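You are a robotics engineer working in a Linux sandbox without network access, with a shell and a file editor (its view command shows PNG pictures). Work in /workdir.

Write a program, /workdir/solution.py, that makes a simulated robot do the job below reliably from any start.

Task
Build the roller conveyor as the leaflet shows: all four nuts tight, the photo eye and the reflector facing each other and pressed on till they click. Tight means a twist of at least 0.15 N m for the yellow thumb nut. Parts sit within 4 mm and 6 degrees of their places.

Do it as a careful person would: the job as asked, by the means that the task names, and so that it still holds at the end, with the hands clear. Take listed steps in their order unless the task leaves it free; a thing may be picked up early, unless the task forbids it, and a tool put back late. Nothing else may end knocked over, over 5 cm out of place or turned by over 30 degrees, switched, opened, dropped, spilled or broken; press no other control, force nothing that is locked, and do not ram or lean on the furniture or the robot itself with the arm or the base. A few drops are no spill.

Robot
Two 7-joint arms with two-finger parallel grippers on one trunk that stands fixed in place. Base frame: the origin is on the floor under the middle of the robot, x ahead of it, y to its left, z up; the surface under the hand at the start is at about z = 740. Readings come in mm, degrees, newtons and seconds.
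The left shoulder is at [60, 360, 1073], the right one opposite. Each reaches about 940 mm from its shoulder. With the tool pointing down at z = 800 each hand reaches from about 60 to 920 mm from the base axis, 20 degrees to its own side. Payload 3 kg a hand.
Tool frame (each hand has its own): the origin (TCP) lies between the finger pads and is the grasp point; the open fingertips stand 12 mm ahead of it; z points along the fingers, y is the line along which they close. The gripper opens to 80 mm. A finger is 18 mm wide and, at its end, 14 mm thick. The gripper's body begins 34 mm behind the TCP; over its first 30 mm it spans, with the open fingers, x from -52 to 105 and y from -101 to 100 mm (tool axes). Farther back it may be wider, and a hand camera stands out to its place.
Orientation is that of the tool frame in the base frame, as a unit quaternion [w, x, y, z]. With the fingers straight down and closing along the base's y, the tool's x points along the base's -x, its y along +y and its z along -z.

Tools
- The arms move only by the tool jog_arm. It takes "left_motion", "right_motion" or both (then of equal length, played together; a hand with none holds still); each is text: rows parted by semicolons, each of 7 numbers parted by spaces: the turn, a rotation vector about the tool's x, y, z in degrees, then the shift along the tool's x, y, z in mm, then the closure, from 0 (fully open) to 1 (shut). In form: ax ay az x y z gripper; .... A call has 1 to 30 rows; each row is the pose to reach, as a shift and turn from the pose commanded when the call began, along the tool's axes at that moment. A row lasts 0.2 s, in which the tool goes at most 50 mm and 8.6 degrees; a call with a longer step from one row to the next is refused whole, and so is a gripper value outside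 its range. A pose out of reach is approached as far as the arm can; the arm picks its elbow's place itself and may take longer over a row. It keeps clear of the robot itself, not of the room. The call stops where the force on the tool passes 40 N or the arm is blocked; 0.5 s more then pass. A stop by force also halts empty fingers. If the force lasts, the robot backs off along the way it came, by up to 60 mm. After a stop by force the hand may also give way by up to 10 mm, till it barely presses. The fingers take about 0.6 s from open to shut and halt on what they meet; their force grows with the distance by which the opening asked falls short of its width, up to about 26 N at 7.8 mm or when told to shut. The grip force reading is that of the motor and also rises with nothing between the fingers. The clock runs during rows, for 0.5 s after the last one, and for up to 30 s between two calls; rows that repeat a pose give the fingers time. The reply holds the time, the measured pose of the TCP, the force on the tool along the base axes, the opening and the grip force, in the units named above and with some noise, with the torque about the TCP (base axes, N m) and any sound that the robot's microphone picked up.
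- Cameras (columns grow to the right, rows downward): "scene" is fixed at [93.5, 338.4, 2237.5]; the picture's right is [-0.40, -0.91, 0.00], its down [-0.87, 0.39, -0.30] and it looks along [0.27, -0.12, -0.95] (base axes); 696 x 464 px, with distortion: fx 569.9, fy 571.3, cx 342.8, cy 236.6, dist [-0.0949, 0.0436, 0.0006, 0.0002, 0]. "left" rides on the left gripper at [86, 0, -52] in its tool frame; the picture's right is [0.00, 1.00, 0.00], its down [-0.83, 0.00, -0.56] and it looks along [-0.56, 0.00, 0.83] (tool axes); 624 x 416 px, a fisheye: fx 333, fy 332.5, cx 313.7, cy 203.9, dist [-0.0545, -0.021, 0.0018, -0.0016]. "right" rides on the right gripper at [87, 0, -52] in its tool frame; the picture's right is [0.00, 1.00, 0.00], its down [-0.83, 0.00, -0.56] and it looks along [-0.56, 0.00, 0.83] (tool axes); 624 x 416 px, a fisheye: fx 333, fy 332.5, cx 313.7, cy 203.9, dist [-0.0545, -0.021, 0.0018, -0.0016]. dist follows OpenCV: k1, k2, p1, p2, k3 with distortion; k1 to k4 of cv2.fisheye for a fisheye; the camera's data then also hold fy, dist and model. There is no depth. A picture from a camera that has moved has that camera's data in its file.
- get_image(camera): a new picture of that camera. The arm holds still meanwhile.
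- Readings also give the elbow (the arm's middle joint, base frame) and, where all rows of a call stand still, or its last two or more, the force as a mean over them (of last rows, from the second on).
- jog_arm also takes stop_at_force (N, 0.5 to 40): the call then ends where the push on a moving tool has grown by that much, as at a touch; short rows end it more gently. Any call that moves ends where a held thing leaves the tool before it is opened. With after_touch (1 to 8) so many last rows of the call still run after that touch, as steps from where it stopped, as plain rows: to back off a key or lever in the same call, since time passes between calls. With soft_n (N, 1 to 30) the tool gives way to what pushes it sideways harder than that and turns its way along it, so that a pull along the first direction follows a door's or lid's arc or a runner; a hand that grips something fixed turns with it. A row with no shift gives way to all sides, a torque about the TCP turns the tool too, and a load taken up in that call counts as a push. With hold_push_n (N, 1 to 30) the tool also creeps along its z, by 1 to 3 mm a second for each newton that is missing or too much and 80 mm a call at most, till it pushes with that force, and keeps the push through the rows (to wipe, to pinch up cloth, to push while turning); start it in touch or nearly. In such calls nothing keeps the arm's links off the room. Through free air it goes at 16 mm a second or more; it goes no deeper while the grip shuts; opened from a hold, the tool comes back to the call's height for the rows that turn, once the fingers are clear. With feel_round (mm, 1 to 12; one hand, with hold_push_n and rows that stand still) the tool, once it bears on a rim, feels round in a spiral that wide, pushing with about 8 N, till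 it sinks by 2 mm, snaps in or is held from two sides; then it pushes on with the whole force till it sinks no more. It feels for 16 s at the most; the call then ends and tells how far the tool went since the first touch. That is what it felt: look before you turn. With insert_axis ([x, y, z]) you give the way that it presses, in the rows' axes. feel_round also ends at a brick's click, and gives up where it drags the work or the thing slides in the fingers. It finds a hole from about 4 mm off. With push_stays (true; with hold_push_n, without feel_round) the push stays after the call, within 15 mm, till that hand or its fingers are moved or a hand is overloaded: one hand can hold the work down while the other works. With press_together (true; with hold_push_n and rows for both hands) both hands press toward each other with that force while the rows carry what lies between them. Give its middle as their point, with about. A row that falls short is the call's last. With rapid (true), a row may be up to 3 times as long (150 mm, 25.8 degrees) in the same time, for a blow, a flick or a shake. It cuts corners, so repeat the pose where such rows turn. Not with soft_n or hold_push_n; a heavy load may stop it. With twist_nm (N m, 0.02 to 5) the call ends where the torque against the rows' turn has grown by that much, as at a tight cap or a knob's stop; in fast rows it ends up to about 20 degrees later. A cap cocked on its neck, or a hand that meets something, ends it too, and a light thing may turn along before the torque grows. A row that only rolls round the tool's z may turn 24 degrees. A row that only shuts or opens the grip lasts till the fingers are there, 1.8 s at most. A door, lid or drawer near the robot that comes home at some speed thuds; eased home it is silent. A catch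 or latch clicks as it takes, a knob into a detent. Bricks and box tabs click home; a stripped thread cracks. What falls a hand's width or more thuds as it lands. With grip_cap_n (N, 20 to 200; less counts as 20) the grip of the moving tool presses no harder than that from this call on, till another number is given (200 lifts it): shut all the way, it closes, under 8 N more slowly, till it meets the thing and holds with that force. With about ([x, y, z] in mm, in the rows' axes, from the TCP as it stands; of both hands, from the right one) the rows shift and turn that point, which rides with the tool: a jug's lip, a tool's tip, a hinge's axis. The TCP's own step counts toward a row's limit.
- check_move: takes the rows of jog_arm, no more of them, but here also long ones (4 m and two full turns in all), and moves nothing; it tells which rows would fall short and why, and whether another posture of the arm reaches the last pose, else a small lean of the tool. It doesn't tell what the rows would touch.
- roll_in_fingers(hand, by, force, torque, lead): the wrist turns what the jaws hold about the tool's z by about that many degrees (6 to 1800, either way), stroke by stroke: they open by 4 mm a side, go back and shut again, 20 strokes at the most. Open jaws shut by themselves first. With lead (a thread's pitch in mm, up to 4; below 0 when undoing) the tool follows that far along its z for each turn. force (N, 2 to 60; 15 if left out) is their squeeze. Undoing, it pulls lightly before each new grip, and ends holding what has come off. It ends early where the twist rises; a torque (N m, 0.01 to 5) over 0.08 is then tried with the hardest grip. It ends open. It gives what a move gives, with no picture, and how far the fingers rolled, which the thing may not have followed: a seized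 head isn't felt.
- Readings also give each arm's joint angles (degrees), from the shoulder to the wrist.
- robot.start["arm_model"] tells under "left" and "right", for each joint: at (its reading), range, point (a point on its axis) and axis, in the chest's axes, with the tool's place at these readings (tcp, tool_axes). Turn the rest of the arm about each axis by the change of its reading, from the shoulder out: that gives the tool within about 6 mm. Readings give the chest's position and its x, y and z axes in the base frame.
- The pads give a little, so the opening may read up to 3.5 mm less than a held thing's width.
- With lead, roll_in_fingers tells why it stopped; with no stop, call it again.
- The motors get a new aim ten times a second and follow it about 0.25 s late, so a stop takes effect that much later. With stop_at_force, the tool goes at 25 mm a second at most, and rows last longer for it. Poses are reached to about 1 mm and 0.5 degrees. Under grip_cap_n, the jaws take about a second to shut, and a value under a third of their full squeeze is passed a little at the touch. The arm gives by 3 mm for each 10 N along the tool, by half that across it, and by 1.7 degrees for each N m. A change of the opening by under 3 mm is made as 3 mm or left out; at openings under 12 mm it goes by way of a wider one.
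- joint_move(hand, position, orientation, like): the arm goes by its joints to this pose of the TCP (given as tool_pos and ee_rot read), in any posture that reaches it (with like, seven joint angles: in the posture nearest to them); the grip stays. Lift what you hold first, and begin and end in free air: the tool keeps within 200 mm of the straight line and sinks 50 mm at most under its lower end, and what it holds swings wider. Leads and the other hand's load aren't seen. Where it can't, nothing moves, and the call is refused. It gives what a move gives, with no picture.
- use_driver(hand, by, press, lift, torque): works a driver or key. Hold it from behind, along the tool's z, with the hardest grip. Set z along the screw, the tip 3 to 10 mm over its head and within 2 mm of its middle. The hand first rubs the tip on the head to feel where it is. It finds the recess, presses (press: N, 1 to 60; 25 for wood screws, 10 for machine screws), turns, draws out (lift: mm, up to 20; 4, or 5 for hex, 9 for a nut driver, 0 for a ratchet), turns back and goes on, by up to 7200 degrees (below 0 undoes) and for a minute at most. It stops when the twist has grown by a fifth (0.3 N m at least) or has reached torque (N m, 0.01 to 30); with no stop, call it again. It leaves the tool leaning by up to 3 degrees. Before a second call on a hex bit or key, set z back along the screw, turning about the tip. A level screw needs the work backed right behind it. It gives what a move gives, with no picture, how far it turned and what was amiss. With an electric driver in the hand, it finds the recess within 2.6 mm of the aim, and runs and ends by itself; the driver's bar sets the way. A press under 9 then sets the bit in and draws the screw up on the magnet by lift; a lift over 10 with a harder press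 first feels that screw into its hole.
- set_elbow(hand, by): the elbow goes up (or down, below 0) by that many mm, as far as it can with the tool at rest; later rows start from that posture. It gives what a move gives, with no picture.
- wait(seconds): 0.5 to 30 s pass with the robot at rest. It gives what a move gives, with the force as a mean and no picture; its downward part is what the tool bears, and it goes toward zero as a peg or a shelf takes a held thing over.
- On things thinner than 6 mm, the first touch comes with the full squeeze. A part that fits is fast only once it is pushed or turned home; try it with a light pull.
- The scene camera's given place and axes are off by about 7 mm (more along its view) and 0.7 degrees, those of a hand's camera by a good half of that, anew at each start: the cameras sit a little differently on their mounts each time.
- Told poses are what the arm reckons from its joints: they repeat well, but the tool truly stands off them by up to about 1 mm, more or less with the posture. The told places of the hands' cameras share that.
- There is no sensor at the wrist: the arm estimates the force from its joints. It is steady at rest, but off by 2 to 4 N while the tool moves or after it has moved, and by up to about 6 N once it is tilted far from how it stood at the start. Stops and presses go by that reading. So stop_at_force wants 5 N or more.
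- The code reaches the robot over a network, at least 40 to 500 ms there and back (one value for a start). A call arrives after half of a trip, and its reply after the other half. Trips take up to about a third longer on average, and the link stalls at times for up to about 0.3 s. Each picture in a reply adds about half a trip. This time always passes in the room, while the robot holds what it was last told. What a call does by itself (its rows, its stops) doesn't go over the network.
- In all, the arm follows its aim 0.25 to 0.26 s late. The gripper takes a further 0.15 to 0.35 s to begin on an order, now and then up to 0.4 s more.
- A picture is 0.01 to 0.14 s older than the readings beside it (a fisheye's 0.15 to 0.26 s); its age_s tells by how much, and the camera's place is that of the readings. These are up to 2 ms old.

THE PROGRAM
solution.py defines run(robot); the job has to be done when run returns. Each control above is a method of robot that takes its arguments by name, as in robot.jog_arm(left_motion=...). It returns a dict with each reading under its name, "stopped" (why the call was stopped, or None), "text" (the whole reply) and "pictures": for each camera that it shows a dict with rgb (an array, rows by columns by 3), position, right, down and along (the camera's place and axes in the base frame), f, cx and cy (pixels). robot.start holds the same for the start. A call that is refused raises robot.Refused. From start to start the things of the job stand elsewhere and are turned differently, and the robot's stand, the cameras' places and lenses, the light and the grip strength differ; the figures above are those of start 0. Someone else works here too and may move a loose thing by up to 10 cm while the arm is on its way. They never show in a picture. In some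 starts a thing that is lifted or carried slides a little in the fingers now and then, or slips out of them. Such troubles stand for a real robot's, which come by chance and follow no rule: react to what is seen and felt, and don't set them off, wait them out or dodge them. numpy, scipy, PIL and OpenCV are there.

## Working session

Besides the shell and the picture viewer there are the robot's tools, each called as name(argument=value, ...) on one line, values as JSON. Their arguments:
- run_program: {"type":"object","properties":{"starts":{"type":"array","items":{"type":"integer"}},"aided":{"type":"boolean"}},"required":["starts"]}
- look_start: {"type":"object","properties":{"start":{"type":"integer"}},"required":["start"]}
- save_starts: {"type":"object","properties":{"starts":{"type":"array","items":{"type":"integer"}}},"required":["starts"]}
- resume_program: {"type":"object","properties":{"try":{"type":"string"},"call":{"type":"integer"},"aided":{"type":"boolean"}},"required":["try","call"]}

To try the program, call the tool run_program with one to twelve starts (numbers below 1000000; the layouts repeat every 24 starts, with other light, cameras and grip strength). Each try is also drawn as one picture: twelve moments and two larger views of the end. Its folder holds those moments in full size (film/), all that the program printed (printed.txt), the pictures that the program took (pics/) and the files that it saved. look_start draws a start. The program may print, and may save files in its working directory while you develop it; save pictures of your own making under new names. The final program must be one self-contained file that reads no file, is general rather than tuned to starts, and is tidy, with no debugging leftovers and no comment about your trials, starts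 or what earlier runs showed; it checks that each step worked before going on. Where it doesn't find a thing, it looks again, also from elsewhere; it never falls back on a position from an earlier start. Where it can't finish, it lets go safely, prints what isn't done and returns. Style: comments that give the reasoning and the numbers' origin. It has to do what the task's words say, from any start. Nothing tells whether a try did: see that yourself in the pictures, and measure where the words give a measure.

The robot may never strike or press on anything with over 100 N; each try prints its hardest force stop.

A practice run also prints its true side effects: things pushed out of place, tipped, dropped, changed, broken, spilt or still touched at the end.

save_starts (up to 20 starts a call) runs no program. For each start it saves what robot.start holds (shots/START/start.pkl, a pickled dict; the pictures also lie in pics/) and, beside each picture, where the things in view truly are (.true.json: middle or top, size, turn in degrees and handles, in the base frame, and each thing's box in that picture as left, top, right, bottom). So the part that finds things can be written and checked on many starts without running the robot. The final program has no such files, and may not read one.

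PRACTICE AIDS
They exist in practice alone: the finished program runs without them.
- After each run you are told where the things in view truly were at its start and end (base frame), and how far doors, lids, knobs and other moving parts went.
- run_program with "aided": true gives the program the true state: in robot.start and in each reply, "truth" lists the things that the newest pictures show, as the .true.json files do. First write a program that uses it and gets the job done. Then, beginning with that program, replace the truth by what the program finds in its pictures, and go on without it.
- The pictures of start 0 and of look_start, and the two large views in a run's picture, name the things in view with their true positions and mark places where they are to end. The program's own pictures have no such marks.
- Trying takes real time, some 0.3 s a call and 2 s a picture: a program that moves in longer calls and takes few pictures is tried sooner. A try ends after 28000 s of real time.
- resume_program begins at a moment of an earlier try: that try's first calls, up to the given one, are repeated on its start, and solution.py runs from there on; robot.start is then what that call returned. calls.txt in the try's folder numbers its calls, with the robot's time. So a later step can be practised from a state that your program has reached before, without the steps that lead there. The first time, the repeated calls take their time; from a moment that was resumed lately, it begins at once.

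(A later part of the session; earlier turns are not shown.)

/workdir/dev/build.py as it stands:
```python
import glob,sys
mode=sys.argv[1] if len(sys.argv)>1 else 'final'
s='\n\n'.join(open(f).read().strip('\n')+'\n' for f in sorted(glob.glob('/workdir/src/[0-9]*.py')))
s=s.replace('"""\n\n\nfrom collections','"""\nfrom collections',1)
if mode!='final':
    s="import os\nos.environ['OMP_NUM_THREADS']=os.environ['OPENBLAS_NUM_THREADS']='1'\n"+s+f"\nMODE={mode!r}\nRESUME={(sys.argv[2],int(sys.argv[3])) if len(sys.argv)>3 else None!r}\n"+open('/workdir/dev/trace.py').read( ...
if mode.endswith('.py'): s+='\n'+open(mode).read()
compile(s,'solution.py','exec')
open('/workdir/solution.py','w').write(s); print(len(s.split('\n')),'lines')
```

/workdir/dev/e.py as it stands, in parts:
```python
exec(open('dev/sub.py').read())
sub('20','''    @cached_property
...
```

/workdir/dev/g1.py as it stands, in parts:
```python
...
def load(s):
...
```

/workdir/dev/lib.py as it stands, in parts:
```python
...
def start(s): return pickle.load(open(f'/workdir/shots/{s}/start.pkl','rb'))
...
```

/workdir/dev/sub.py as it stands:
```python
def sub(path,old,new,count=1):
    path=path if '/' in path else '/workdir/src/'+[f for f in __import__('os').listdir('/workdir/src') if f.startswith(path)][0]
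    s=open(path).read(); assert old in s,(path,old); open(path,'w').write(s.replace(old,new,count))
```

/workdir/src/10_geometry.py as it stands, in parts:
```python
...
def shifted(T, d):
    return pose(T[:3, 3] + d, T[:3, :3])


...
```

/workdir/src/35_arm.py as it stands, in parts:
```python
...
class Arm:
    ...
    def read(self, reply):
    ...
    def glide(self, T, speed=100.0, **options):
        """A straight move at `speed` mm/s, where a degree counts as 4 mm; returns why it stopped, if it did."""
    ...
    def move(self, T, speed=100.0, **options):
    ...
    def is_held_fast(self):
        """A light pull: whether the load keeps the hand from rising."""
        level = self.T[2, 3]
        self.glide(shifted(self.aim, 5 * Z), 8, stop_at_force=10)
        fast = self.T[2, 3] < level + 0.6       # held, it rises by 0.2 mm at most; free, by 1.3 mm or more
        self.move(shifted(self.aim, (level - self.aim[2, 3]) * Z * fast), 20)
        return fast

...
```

```bash
cd /workdir; cat > solution.py <<'E'
def run(robot):
    print(robot.start["text"])
    robot.wait(seconds=0.5)
    r = robot.get_image(camera="left")
    print(r["left_tool_pos"], r["left_ft_force"], r["left_width"])
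E
cat dev/calls.py; sed -n 55,110p dev/lib.py
OMP_NUM_THREADS=1 python - <<'E'
import pickle,glob,numpy as np
np.set_printoptions(suppress=True,precision=1,linewidth=200)
rows=[]
for d in sorted(glob.glob('/workdir/runs/0[234]*_start*')):
    try: f=open(d+'/replies.pkl','rb')
    except: continue
    R=[]
    while True:
        try: R.append(pickle.load(f))
        except Exception: break
    for i,(n,a,o) in enumerate(R):
        if n=='jog_arm' and a.get('hold_push_n')==4 and i+3<len(R) and R[i+1][1].get('stop_at_force')==10 and isinstance(R[i+1][2],dict):
            s='left' if 'left_motion' in a else 'right'
            p=lambda k:np.array(R[k][2][s+'_tool_pos']); F=lambda k:np.array(R[k][2][s+'_ft_force'])
            nxt=R[i+3][0]=='roll_in_fingers'
            w=R[i+3][2][s+'_width'] if isinstance(R[i+3][2],dict) else -1
            rows.append((d[-12:],i,s,p(i-1)[2],p(i)[2],p(i+1)[2]-p(i)[2],F(i)[2],F(i+1)[2],bool(R[i+1][2]['stopped']),R[i+1][2]['t']-R[i][2]['t'],nxt,w))
print(len(rows))
for r in rows:
    if not r[10] or r[11]<20 or r[5]>0.25: print('%s %d %s z %.1f %.1f rise %.1f F %.1f %.1f stop %s dt %.1f roll %s w %.1f'%r)
ok=np.array([r[3:10] for r in rows if r[10] and r[11]>20],float)
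print(np.percentile(ok,[0,5,50,95,100],axis=0))
E
```

```text
exec(open('dev/lib.py').read())
R=Run(sys.argv[1]); side=sys.argv[4] if len(sys.argv)>4 else 'right'
for n in range(int(sys.argv[2]),int(sys.argv[3])+1):
    name,a,o=R.replies[n]
    print(n,name,{k:(v[-52:] if isinstance(v,str) else np.round(v,1) if isinstance(v,list) else v) for k,v in a.items() if k not in ('orientation',)})
    if isinstance(o,dict) and side+'_tool_pos' in o: print('     ',o[side+'_tool_pos'],o[side+'_ft_force'],o[side+'_width'],o[side+'_joint angles'],o['stopped'], [l for l in o['text'].split('\n') if not re.match('(left|right|t:|chest)',l)])
    p,n,c=shape.outline(v,T,screens)
    for q,cc in zip(v.project(apply(T,p))@M[:,:2].T+M[:,2],c): cv2.circle(im,(int(q[0]*4),int(q[1]*4)),4,(0,255,0) if cc else (255,0,255),-1,shift=2)
    return im
KINDS={k.name:k for k in PARTS+(TRAY,)}; KINDS.update(rail=RAIL,nut=NUT)
def shot(path,s=0,state=None):
    side='left' if 'left' in path.split('/')[-1] else 'right'
    st=start(s); v=View(picture(path)); m=inv(tool_of(st,side))@View(st['pictures'][side]).told
    C=pickle.load(open(state or '/workdir/dev/state0.pkl','rb')); mount,b=C[side]
    v.tool=shifted(v.told@inv(m),b); v.T=v.tool@mount; v.bench=shot.bench[side]; return v
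def records(path):
    out=[]
    with open(path,'rb') as f:
        while True:
            try: out.append(pickle.load(f))
            except EOFError: return out
def rundir(r): return glob.glob(f'/workdir/runs/{r}' if '_' in str(r) else f'/workdir/runs/*_start{r}')[-1] if '_' in str(r) else sorted(glob.glob(f'/workdir/runs/*_start{r}'))[-1]
class Run:
    def __init__(s,r):
        s.d=rundir(r); s.replies=records(s.d+'/replies.pkl'); s.meta={m['n']:m for m in records(s.d+'/views.pkl')}; s.snaps=records(s.d+'/snaps.pkl')
        s.start=s.replies[0][2]; s.Refused=KeyError
        if glob.glob(s.d+'/origin.txt'):
            o=Run(open(s.d+'/origin.txt').read()); s.start=o.start; n0=min([x['n'] for x in s.snaps]+[n-2 for n in s.meta]); s.replies=[None]*n0+s.replies
        else:
            for c in s.start['pictures']: s.start['pictures'][c]=picture(f'{s.d}/pics/000_{c}')
        s.files=sorted(glob.glob(s.d+'/pics/*.png'),key=lambda f:int(f.split('/')[-1].split('_')[0]))
        s.neutral={}
        if any('bench' in m for m in s.meta.values()):
            f=s.d+'/neutral.pkl'
            if not glob.glob(f): pickle.dump({side:camera_shade([s.view(n) for n,m in s.meta.items() if m['side']==side and m['bench'] is None][-5:],s.snaps[0]['site']['plate']) for side in ('left','right')},open(f,'wb'))
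            s.neutral=pickle.load(open(f,'rb'))
            for m in s.meta.values(): m['neutral']=None if m['bench'] is None else s.neutral[m['side']]
    def view(s,n):
        m=s.meta[n]; v=View(picture(s.files[list(s.meta).index(n)-len(s.meta)])); vars(v).update(m); return v
    def builder(s,n):
        S=[x for x in s.snaps if x['n']<=n][-1]; B=Builder(s); site=B.site
        for k,v in S['site'].items(): setattr(site,k,Boxes(v) if k in ('frame','tall','walls') else v)
        def th(d): t=Thing(KINDS[d['kind']],d['T']); vars(t).update({k:v for k,v in d.items() if k!='kind'}); return t
        site.loose=[th(d) for d in S['loose']]; site.mounted=[th(d) for d in S['mounted']]; site.lost=[th(d) for d in S['lost'] if isinstance(d,dict)]; site.doubts=[]
        for a,d in zip(B.arms,S['arms']): vars(a).update(d); a.neutral=s.neutral.get(a.side,a.neutral); a.load=None if d['load'] is None else site.loose[d['load']]
        B.n=S['n']; return B
    def truth(s,n): return s.replies[n][2].get('truth')
335
/031_start53 543 right z 851.1 851.1 rise 2.1 F 5.0 -2.8 stop False dt 1.5 roll False w 24.9
/031_start53 554 right z 851.0 851.0 rise 1.0 F 6.4 -2.3 stop False dt 1.4 roll True w 39.2
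/031_start53 632 right z 850.6 850.6 rise 2.1 F 3.2 -2.6 stop False dt 1.4 roll False w 23.9
/031_start57 466 left z 848.7 848.9 rise 3.4 F 2.3 -0.6 stop False dt 1.7 roll False w 24.2
034_start101 981 right z 849.6 849.6 rise 4.4 F 4.9 -0.1 stop False dt 1.4 roll False w 24.8
035_start112 482 right z 850.1 850.2 rise 2.4 F 3.7 0.2 stop False dt 1.6 roll False w 24.8
035_start117 557 left z 849.4 848.2 rise 4.9 F 3.2 0.1 stop False dt 1.8 roll False w 24.8
035_start117 573 left z 850.1 850.1 rise 3.2 F 4.3 1.1 stop False dt 1.8 roll False w 24.8
/038_start10 898 left z 849.9 849.8 rise 4.4 F 4.3 0.5 stop False dt 1.4 roll False w 24.1
/038_start10 910 left z 852.3 850.4 rise 6.1 F 1.7 1.6 stop False dt 1.3 roll False w 24.0
/038_start15 1185 left z 849.8 849.9 rise 3.0 F 3.1 0.3 stop False dt 1.4 roll False w 24.7
s/039_start7 1006 right z 850.2 850.1 rise 1.3 F 5.3 -2.0 stop False dt 1.5 roll True w 0.0
/040_start62 479 right z 850.4 850.2 rise 2.2 F 4.6 -0.4 stop False dt 1.4 roll False w 24.8
/043_start72 449 right z 850.0 849.0 rise 2.1 F 0.4 -1.3 stop False dt 1.7 roll False w 24.1
/043_start72 544 left z 847.4 847.2 rise 0.3 F 4.8 0.6 stop True dt 1.9 roll True w 38.9
/043_start76 625 left z 852.6 850.8 rise 4.1 F 1.8 -0.7 stop False dt 1.6 roll False w 24.0
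/043_start76 752 right z 852.2 852.1 rise 3.4 F 3.5 -1.9 stop False dt 1.6 roll False w 24.0
/043_start77 571 right z 850.1 848.9 rise 5.8 F 3.6 2.0 stop False dt 1.6 roll False w 24.2
/043_start77 582 right z 850.1 850.0 rise 4.9 F 5.3 -0.3 stop False dt 1.4 roll False w 24.2
[[846.1 845.9  -0.3  -0.2 -10.9   0.    1.3]
 [846.5 846.2   0.    1.7  -8.6   0.    1.3]
 [847.7 847.4   0.    3.8  -5.2   0.    1.6]
 [849.6 848.8   0.1   5.7   1.3   1.    2. ]
 [852.2 851.6   1.    6.6   3.6   1.    2.2]]
```

resume_program(try="044_start85", call=465)

```text
start 85: the program crashed; ended at 759 s after 2 calls; force stops 0; side effects: roll nut1 is still touched; picture: runs/045_start85/film.png
truly, at the start (base frame, mm): grey roller middle [785.0, 321.0, 751.0], turned 8.0 degrees; grey roller middle [816.0, -499.0, 751.0], turned 100.0 degrees; grey roller middle [687.0, 374.0, 759.0], turned 4.0 degrees; grey roller middle [437.0, 320.0, 751.0], turned 10.0 degrees; grey roller middle [828.0, -342.0, 751.0], turned -32.0 degrees; blue roller middle [527.0, 356.0, 751.0], turned 122.0 degrees; grey roller middle [573.0, -399.0, 751.0], turned -104.0 degrees; blue roller middle [533.0, -181.0, 751.0], turned -97.0 degrees; white guide rail middle [445.0, 13.0, 748.0], turned 99.0 degrees; white guide rail middle [538.0, 58.0, 748.0], turned 93.0 degrees; red end stop middle [518.0, -280.0, 764.0], turned 162.0 degrees; yellow thumb nut middle [555.0, 468.0, 748.0], turned -67.0 degrees; yellow thumb nut middle [494.0, 243.0, 748.0], turned 143.0 degrees; yellow thumb nut middle [619.0, 411.0, 748.0], turned -38.0 degrees; yellow thumb nut middle [430.0, 221.0, 748.0], turned 17.0 degrees; black photo eye middle [591.0, -264.0, 752.0], turned -90.0 degrees
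truly, at the end (base frame, mm): grey roller middle [665.0, -73.0, 802.0], turned 90.0 degrees; grey roller middle [666.0, 154.0, 802.0], turned 90.0 degrees; grey roller middle [666.0, 116.0, 802.0], turned 90.0 degrees; grey roller middle [665.0, 78.0, 802.0], turned 90.0 degrees; grey roller middle [666.0, 2.0, 802.0], turned -90.0 degrees; blue roller middle [666.0, -34.0, 802.0], turned 90.0 degrees; grey roller middle [666.0, 40.0, 802.0], turned -90.0 degrees; blue roller middle [665.0, -112.0, 802.0], turned -90.0 degrees; white guide rail middle [717.0, 22.0, 818.0], turned 90.0 degrees; white guide rail middle [614.0, 21.0, 818.0], turned 90.0 degrees; red end stop middle [518.0, -280.0, 764.0], turned 162.0 degrees; yellow thumb nut middle [555.0, 468.0, 748.0], turned -67.0 degrees; yellow thumb nut middle [718.0, 135.0, 842.0], turned 36.0 degrees; yellow thumb nut middle [619.0, 411.0, 748.0], turned -38.0 degrees; yellow thumb nut middle [430.0, 221.0, 748.0], turned 17.0 degrees; black photo eye middle [591.0, -264.0, 752.0], turned -90.0 degrees
t: 757.0
left_tool_pos: [717.4, 134.1, 848.2]
left_ee_rot: [-0.001, 1.0, 0.001, 0.0]
left_ft_force: [-2.0, 0.8, -0.9]
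left_moment: [-0.01, -0.23, 0.03]
left_width: 23.8
left_grasp_force: 45.2
left_joint angles: [3.1, 43.0, 18.9, 91.4, -17.3, 48.6, -151.0]
left_elbow: [331.0, 317.9, 1251.1]
right_tool_pos: [380.9, -369.7, 1101.4]
right_ee_rot: [-0.088, 0.0, 0.996, 0.001]
right_ft_force: [2.0, -0.9, -0.8]
right_moment: [0.22, 0.37, -0.11]
right_width: 23.5
right_grasp_force: 0.1
right_joint angles: [-1.6, -35.8, 0.0, 146.3, -0.2, 79.6, -1.6]
right_elbow: [-58.0, -357.0, 1377.1]
left joints allow a turn about the tool's z of: [70.0, -300.0]
chest position: [0.1, -0.1, 1072.9]
chest axes: [[1.0, 0.0, 0.0], [0.0, 1.0, 0.0], [0.0, 0.0, 1.0]]
stopped in row 3 (left hand): the force on the tool changed by as much as was asked; the commanded pose now lies on the row's line, as far along as the tool got
Traceback (most recent call last):
  File "solution.py", line 5, in run
    print(r["left_tool_pos"], r["left_ft_force"], r["left_width"])
          ~^^^^^^^^^^^^^^^^^
KeyError: 'left_tool_pos'
```

```bash
cd /workdir; cat > solution.py <<'E'
def run(robot):
    s = robot.start
    print("after first pull", s["left_tool_pos"], s["left_ft_force"])
    r = robot.jog_arm(left_motion="0 0 0 0 0 -1.5 1; 0 0 0 0 0 -3 1")
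    print("after 3 mm more ", r["left_tool_pos"], r["left_ft_force"], r["left_width"], r["stopped"])
E
```

```text
(no output)
```

resume_program(try="044_start85", call=465)

```text
start 85: the program ran to its end; ended at 758 s after 1 calls; force stops 0; side effects: roll nut1 is still touched; picture: runs/046_start85/film.png
truly, at the start (base frame, mm): grey roller middle [785.0, 321.0, 751.0], turned 8.0 degrees; grey roller middle [816.0, -499.0, 751.0], turned 100.0 degrees; grey roller middle [687.0, 374.0, 759.0], turned 4.0 degrees; grey roller middle [437.0, 320.0, 751.0], turned 10.0 degrees; grey roller middle [828.0, -342.0, 751.0], turned -32.0 degrees; blue roller middle [527.0, 356.0, 751.0], turned 122.0 degrees; grey roller middle [573.0, -399.0, 751.0], turned -104.0 degrees; blue roller middle [533.0, -181.0, 751.0], turned -97.0 degrees; white guide rail middle [445.0, 13.0, 748.0], turned 99.0 degrees; white guide rail middle [538.0, 58.0, 748.0], turned 93.0 degrees; red end stop middle [518.0, -280.0, 764.0], turned 162.0 degrees; yellow thumb nut middle [555.0, 468.0, 748.0], turned -67.0 degrees; yellow thumb nut middle [494.0, 243.0, 748.0], turned 143.0 degrees; yellow thumb nut middle [619.0, 411.0, 748.0], turned -38.0 degrees; yellow thumb nut middle [430.0, 221.0, 748.0], turned 17.0 degrees; black photo eye middle [591.0, -264.0, 752.0], turned -90.0 degrees
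truly, at the end (base frame, mm): grey roller middle [665.0, -73.0, 802.0], turned 90.0 degrees; grey roller middle [666.0, 154.0, 802.0], turned 90.0 degrees; grey roller middle [666.0, 116.0, 802.0], turned 90.0 degrees; grey roller middle [665.0, 78.0, 802.0], turned 90.0 degrees; grey roller middle [666.0, 2.0, 802.0], turned -90.0 degrees; blue roller middle [666.0, -34.0, 802.0], turned 90.0 degrees; grey roller middle [666.0, 40.0, 802.0], turned -90.0 degrees; blue roller middle [665.0, -112.0, 802.0], turned -90.0 degrees; white guide rail middle [717.0, 22.0, 818.0], turned 90.0 degrees; white guide rail middle [614.0, 21.0, 818.0], turned 90.0 degrees; red end stop middle [518.0, -280.0, 764.0], turned 162.0 degrees; yellow thumb nut middle [555.0, 468.0, 748.0], turned -67.0 degrees; yellow thumb nut middle [718.0, 135.0, 845.0], turned 36.0 degrees; yellow thumb nut middle [619.0, 411.0, 748.0], turned -38.0 degrees; yellow thumb nut middle [430.0, 221.0, 748.0], turned 17.0 degrees; black photo eye middle [591.0, -264.0, 752.0], turned -90.0 degrees
after first pull [717.4, 134.1, 848.2] [-2.0, 0.8, -0.9]
after 3 mm more  [717.1, 134.1, 850.7] [-1.9, 0.3, -2.8] 23.8 None
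```

```bash
cd /workdir; python dev/build.py; md5sum solution.py dev/final_044.py
```

```text
2387 lines
29f8b87a8d3e8eed44ae25f626449237  solution.py
29f8b87a8d3e8eed44ae25f626449237  dev/final_044.py
```

```bash
cd /workdir; python - <<'E'
exec(open('dev/sub.py').read())
sub('35','''        self.glide(shifted(self.aim, 5 * Z), 8, stop_at_force=10)
        fast = self.T[2, 3] < level + 0.6       # held, it rises by 0.2 mm at most; free, by 1.3 mm or more
''','''        if self.glide(shifted(self.aim, 5 * Z), 8, stop_at_force=10):
            # Merely easing off an earlier push may stop the move. From there, 3 mm make a true pull of 10 N.
            self.glide(shifted(self.aim, 3 * Z), 8)
        fast = self.T[2, 3] < level + 1         # held, it rises by 0.3 mm at most; free, by 2 mm or more
''')
E
grep -n -A10 "def is_held_fast" src/35_arm.py
OMP_NUM_THREADS=1 python dev/calls.py 043_start72 543 547 left | cut -c1-220
cat > solution.py <<'E'
def run(robot):
    s = robot.start
    print("after first pull", s["left_tool_pos"], s["left_ft_force"])
    for rows in ("0 0 0 0 0 -1.5 1; 0 0 0 0 0 -3 1", "0 0 0 0 0 3 1", "0 0 0 0 0 -1.5 1; 0 0 0 0 0 -3 1", "0 0 0 0 0 -1 1"):
        r = robot.jog_arm(left_motion=rows)
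        print(rows, "->", r["left_tool_pos"], r["left_ft_force"], r["left_width"], r["stopped"])
E
```

```text
124:    def is_held_fast(self):
125-        """A light pull: whether the load keeps the hand from rising."""
126-        level = self.T[2, 3]
127-        if self.glide(shifted(self.aim, 5 * Z), 8, stop_at_force=10):
128-            # Merely easing off an earlier push may stop the move. From there, 3 mm make a true pull of 10 N.
129-            self.glide(shifted(self.aim, 3 * Z), 8)
130-        fast = self.T[2, 3] < level + 1         # held, it rises by 0.3 mm at most; free, by 2 mm or more
131-        self.move(shifted(self.aim, (level - self.aim[2, 3]) * Z * fast), 20)
132-        return fast
133-
134-    def swing(self, T, q):
543 jog_arm {'left_motion': ' 1.000; 0.000 0.000 0.000 -0.002 -0.010 14.667 1.000', 'stop_at_force': 5}
      [513.5, 186.3, 847.4] [-1.8, 2.1, -0.3] 24.9 [18.9, 13.3, 2.0, 140.3, -1.1, 26.6, -68.4] stopped in row 6 (left hand): the force on the tool changed by as much as was asked; the commanded pose now lies on the row's
544 jog_arm {'left_motion': ' 1.000; -0.000 -0.000 90.000 0.000 0.000 0.000 1.000', 'hold_push_n': 4}
      [514.0, 185.8, 847.2] [-0.2, 0.9, 4.8] 24.9 [3.4, 14.0, 16.5, 140.2, -9.6, 26.6, -152.1] None []
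545 jog_arm {'left_motion': '0 1.000; 0.000 0.000 0.000 0.004 -0.001 -5.000 1.000', 'stop_at_force': 10}
      [514.2, 185.8, 847.5] [-2.0, 0.6, 0.6] 24.9 [3.5, 14.0, 16.4, 140.1, -9.9, 26.7, -151.9] stopped in row 4 (left hand): the force on the tool changed by as much as was asked; the commanded pose now lies on the row's
546 jog_arm {'left_motion': '0.000 0.000 0.000 -0.000 0.000 0.300 1.000'}
      [514.2, 185.8, 847.5] [0.9, -0.4, -1.0] 24.9 [3.1, 14.0, 16.8, 140.0, -9.1, 26.9, -152.6] None []
547 roll_in_fingers {'hand': 'left', 'by': 1800, 'force': 15, 'torque': 0.25, 'lead': 1.0}
      [513.3, 186.0, 844.7] [-2.2, 0.8, -0.8] 38.9 [-31.4, 22.1, 48.9, 138.3, -33.3, 31.5, -206.2] None ['fingers rolled: 970.0', 'strokes: 6']
```

resume_program(try="043_start72", call=545)

```text
start 72: the program ran to its end; ended at 1257 s after 4 calls; force stops 0; side effects: roll nut2 is still touched; picture: runs/047_start72/film.png
truly, at the start (base frame, mm): grey roller middle [755.0, 474.0, 751.0], turned 166.0 degrees; grey roller middle [534.0, -408.0, 751.0], turned 159.0 degrees; grey roller middle [626.0, 326.0, 759.0], turned -90.0 degrees; grey roller middle [541.0, 483.0, 751.0], turned -25.0 degrees; grey roller middle [597.0, -150.0, 759.0], turned -88.0 degrees; blue roller middle [595.0, 391.0, 759.0], turned -90.0 degrees; grey roller middle [480.0, -199.0, 751.0], turned -143.0 degrees; blue roller middle [761.0, -308.0, 751.0], turned 16.0 degrees; white guide rail middle [319.0, 144.0, 748.0], turned -91.0 degrees; white guide rail middle [437.0, 62.0, 748.0], turned -92.0 degrees; red end stop middle [397.0, -172.0, 764.0], turned -176.0 degrees; yellow thumb nut middle [471.0, 257.0, 748.0], turned 10.0 degrees; yellow thumb nut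 middle [394.0, 300.0, 748.0], turned -38.0 degrees; yellow thumb nut middle [431.0, 448.0, 748.0], turned 47.0 degrees; yellow thumb nut middle [373.0, 177.0, 748.0], turned -38.0 degrees; black photo eye middle [329.0, -81.0, 752.0], turned 20.0 degrees
truly, at the end (base frame, mm): grey roller middle [566.0, 90.0, 802.0], turned -90.0 degrees; grey roller middle [566.0, 52.0, 802.0], turned 90.0 degrees; grey roller middle [566.0, 166.0, 802.0], turned -90.0 degrees; grey roller middle [566.0, 128.0, 802.0], turned 90.0 degrees; grey roller middle [564.0, 205.0, 802.0], turned 90.0 degrees; blue roller middle [566.0, -62.0, 802.0], turned -90.0 degrees; grey roller middle [565.0, -23.0, 802.0], turned 90.0 degrees; blue roller middle [565.0, 16.0, 802.0], turned -90.0 degrees; white guide rail middle [617.0, 73.0, 818.0], turned -90.0 degrees; white guide rail middle [512.0, 72.0, 818.0], turned -90.0 degrees; red end stop middle [397.0, -172.0, 764.0], turned -176.0 degrees; yellow thumb nut middle [617.0, -42.0, 834.0], turned -45.0 degrees; yellow thumb nut middle [394.0, 300.0, 748.0], turned -38.0 degrees; yellow thumb nut middle [513.0, 186.0, 840.0], turned -119.0 degrees; yellow thumb nut middle [617.0, 186.0, 834.0], turned -95.0 degrees; black photo eye middle [329.0, -81.0, 752.0], turned 20.0 degrees
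after first pull [513.9, 185.9, 847.2] [-2.0, 0.6, 0.6]
0 0 0 0 0 -1.5 1; 0 0 0 0 0 -3 1 -> [513.9, 185.9, 847.2] [3.6, -1.5, -8.2] 24.9 None
0 0 0 0 0 3 1 -> [513.8, 185.9, 847.2] [0.9, -0.2, -0.9] 24.9 None
0 0 0 0 0 -1.5 1; 0 0 0 0 0 -3 1 -> [513.8, 185.9, 847.2] [3.7, -1.3, -8.4] 24.9 None
0 0 0 0 0 -1 1 -> [513.8, 185.9, 847.3] [4.6, -1.7, -10.9] 24.9 None
```

```bash
cd /workdir; python dev/build.py; diff solution.py dev/final_044.py
```

```text
2389 lines
538,541c538,539
<         if self.glide(shifted(self.aim, 5 * Z), 8, stop_at_force=10):
<             # Merely easing off an earlier push may stop the move. From there, 3 mm make a true pull of 10 N.
<             self.glide(shifted(self.aim, 3 * Z), 8)
<         fast = self.T[2, 3] < level + 1         # held, it rises by 0.3 mm at most; free, by 2 mm or more
---
>         self.glide(shifted(self.aim, 5 * Z), 8, stop_at_force=10)
>         fast = self.T[2, 3] < level + 0.6       # held, it rises by 0.2 mm at most; free, by 1.3 mm or more
```

```bash
cd /workdir; python - <<'E'
exec(open('dev/sub.py').read())
sub('35','''level + 1         # held, it rises by 0.3 mm at most; free, by 2 mm or more''','''level + 0.6       # held, it rises by 0.3 mm at most; free, by 1 mm or more''')
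E
python dev/build.py; diff solution.py dev/final_044.py; cp solution.py dev/final_048.py; md5sum solution.py
```

```text
2389 lines
538,541c538,539
<         if self.glide(shifted(self.aim, 5 * Z), 8, stop_at_force=10):
<             # Merely easing off an earlier push may stop the move. From there, 3 mm make a true pull of 10 N.
<             self.glide(shifted(self.aim, 3 * Z), 8)
<         fast = self.T[2, 3] < level + 0.6       # held, it rises by 0.3 mm at most; free, by 1 mm or more
---
>         self.glide(shifted(self.aim, 5 * Z), 8, stop_at_force=10)
>         fast = self.T[2, 3] < level + 0.6       # held, it rises by 0.2 mm at most; free, by 1.3 mm or more
57e93f4d4043de189cb219acda822169  solution.py
```

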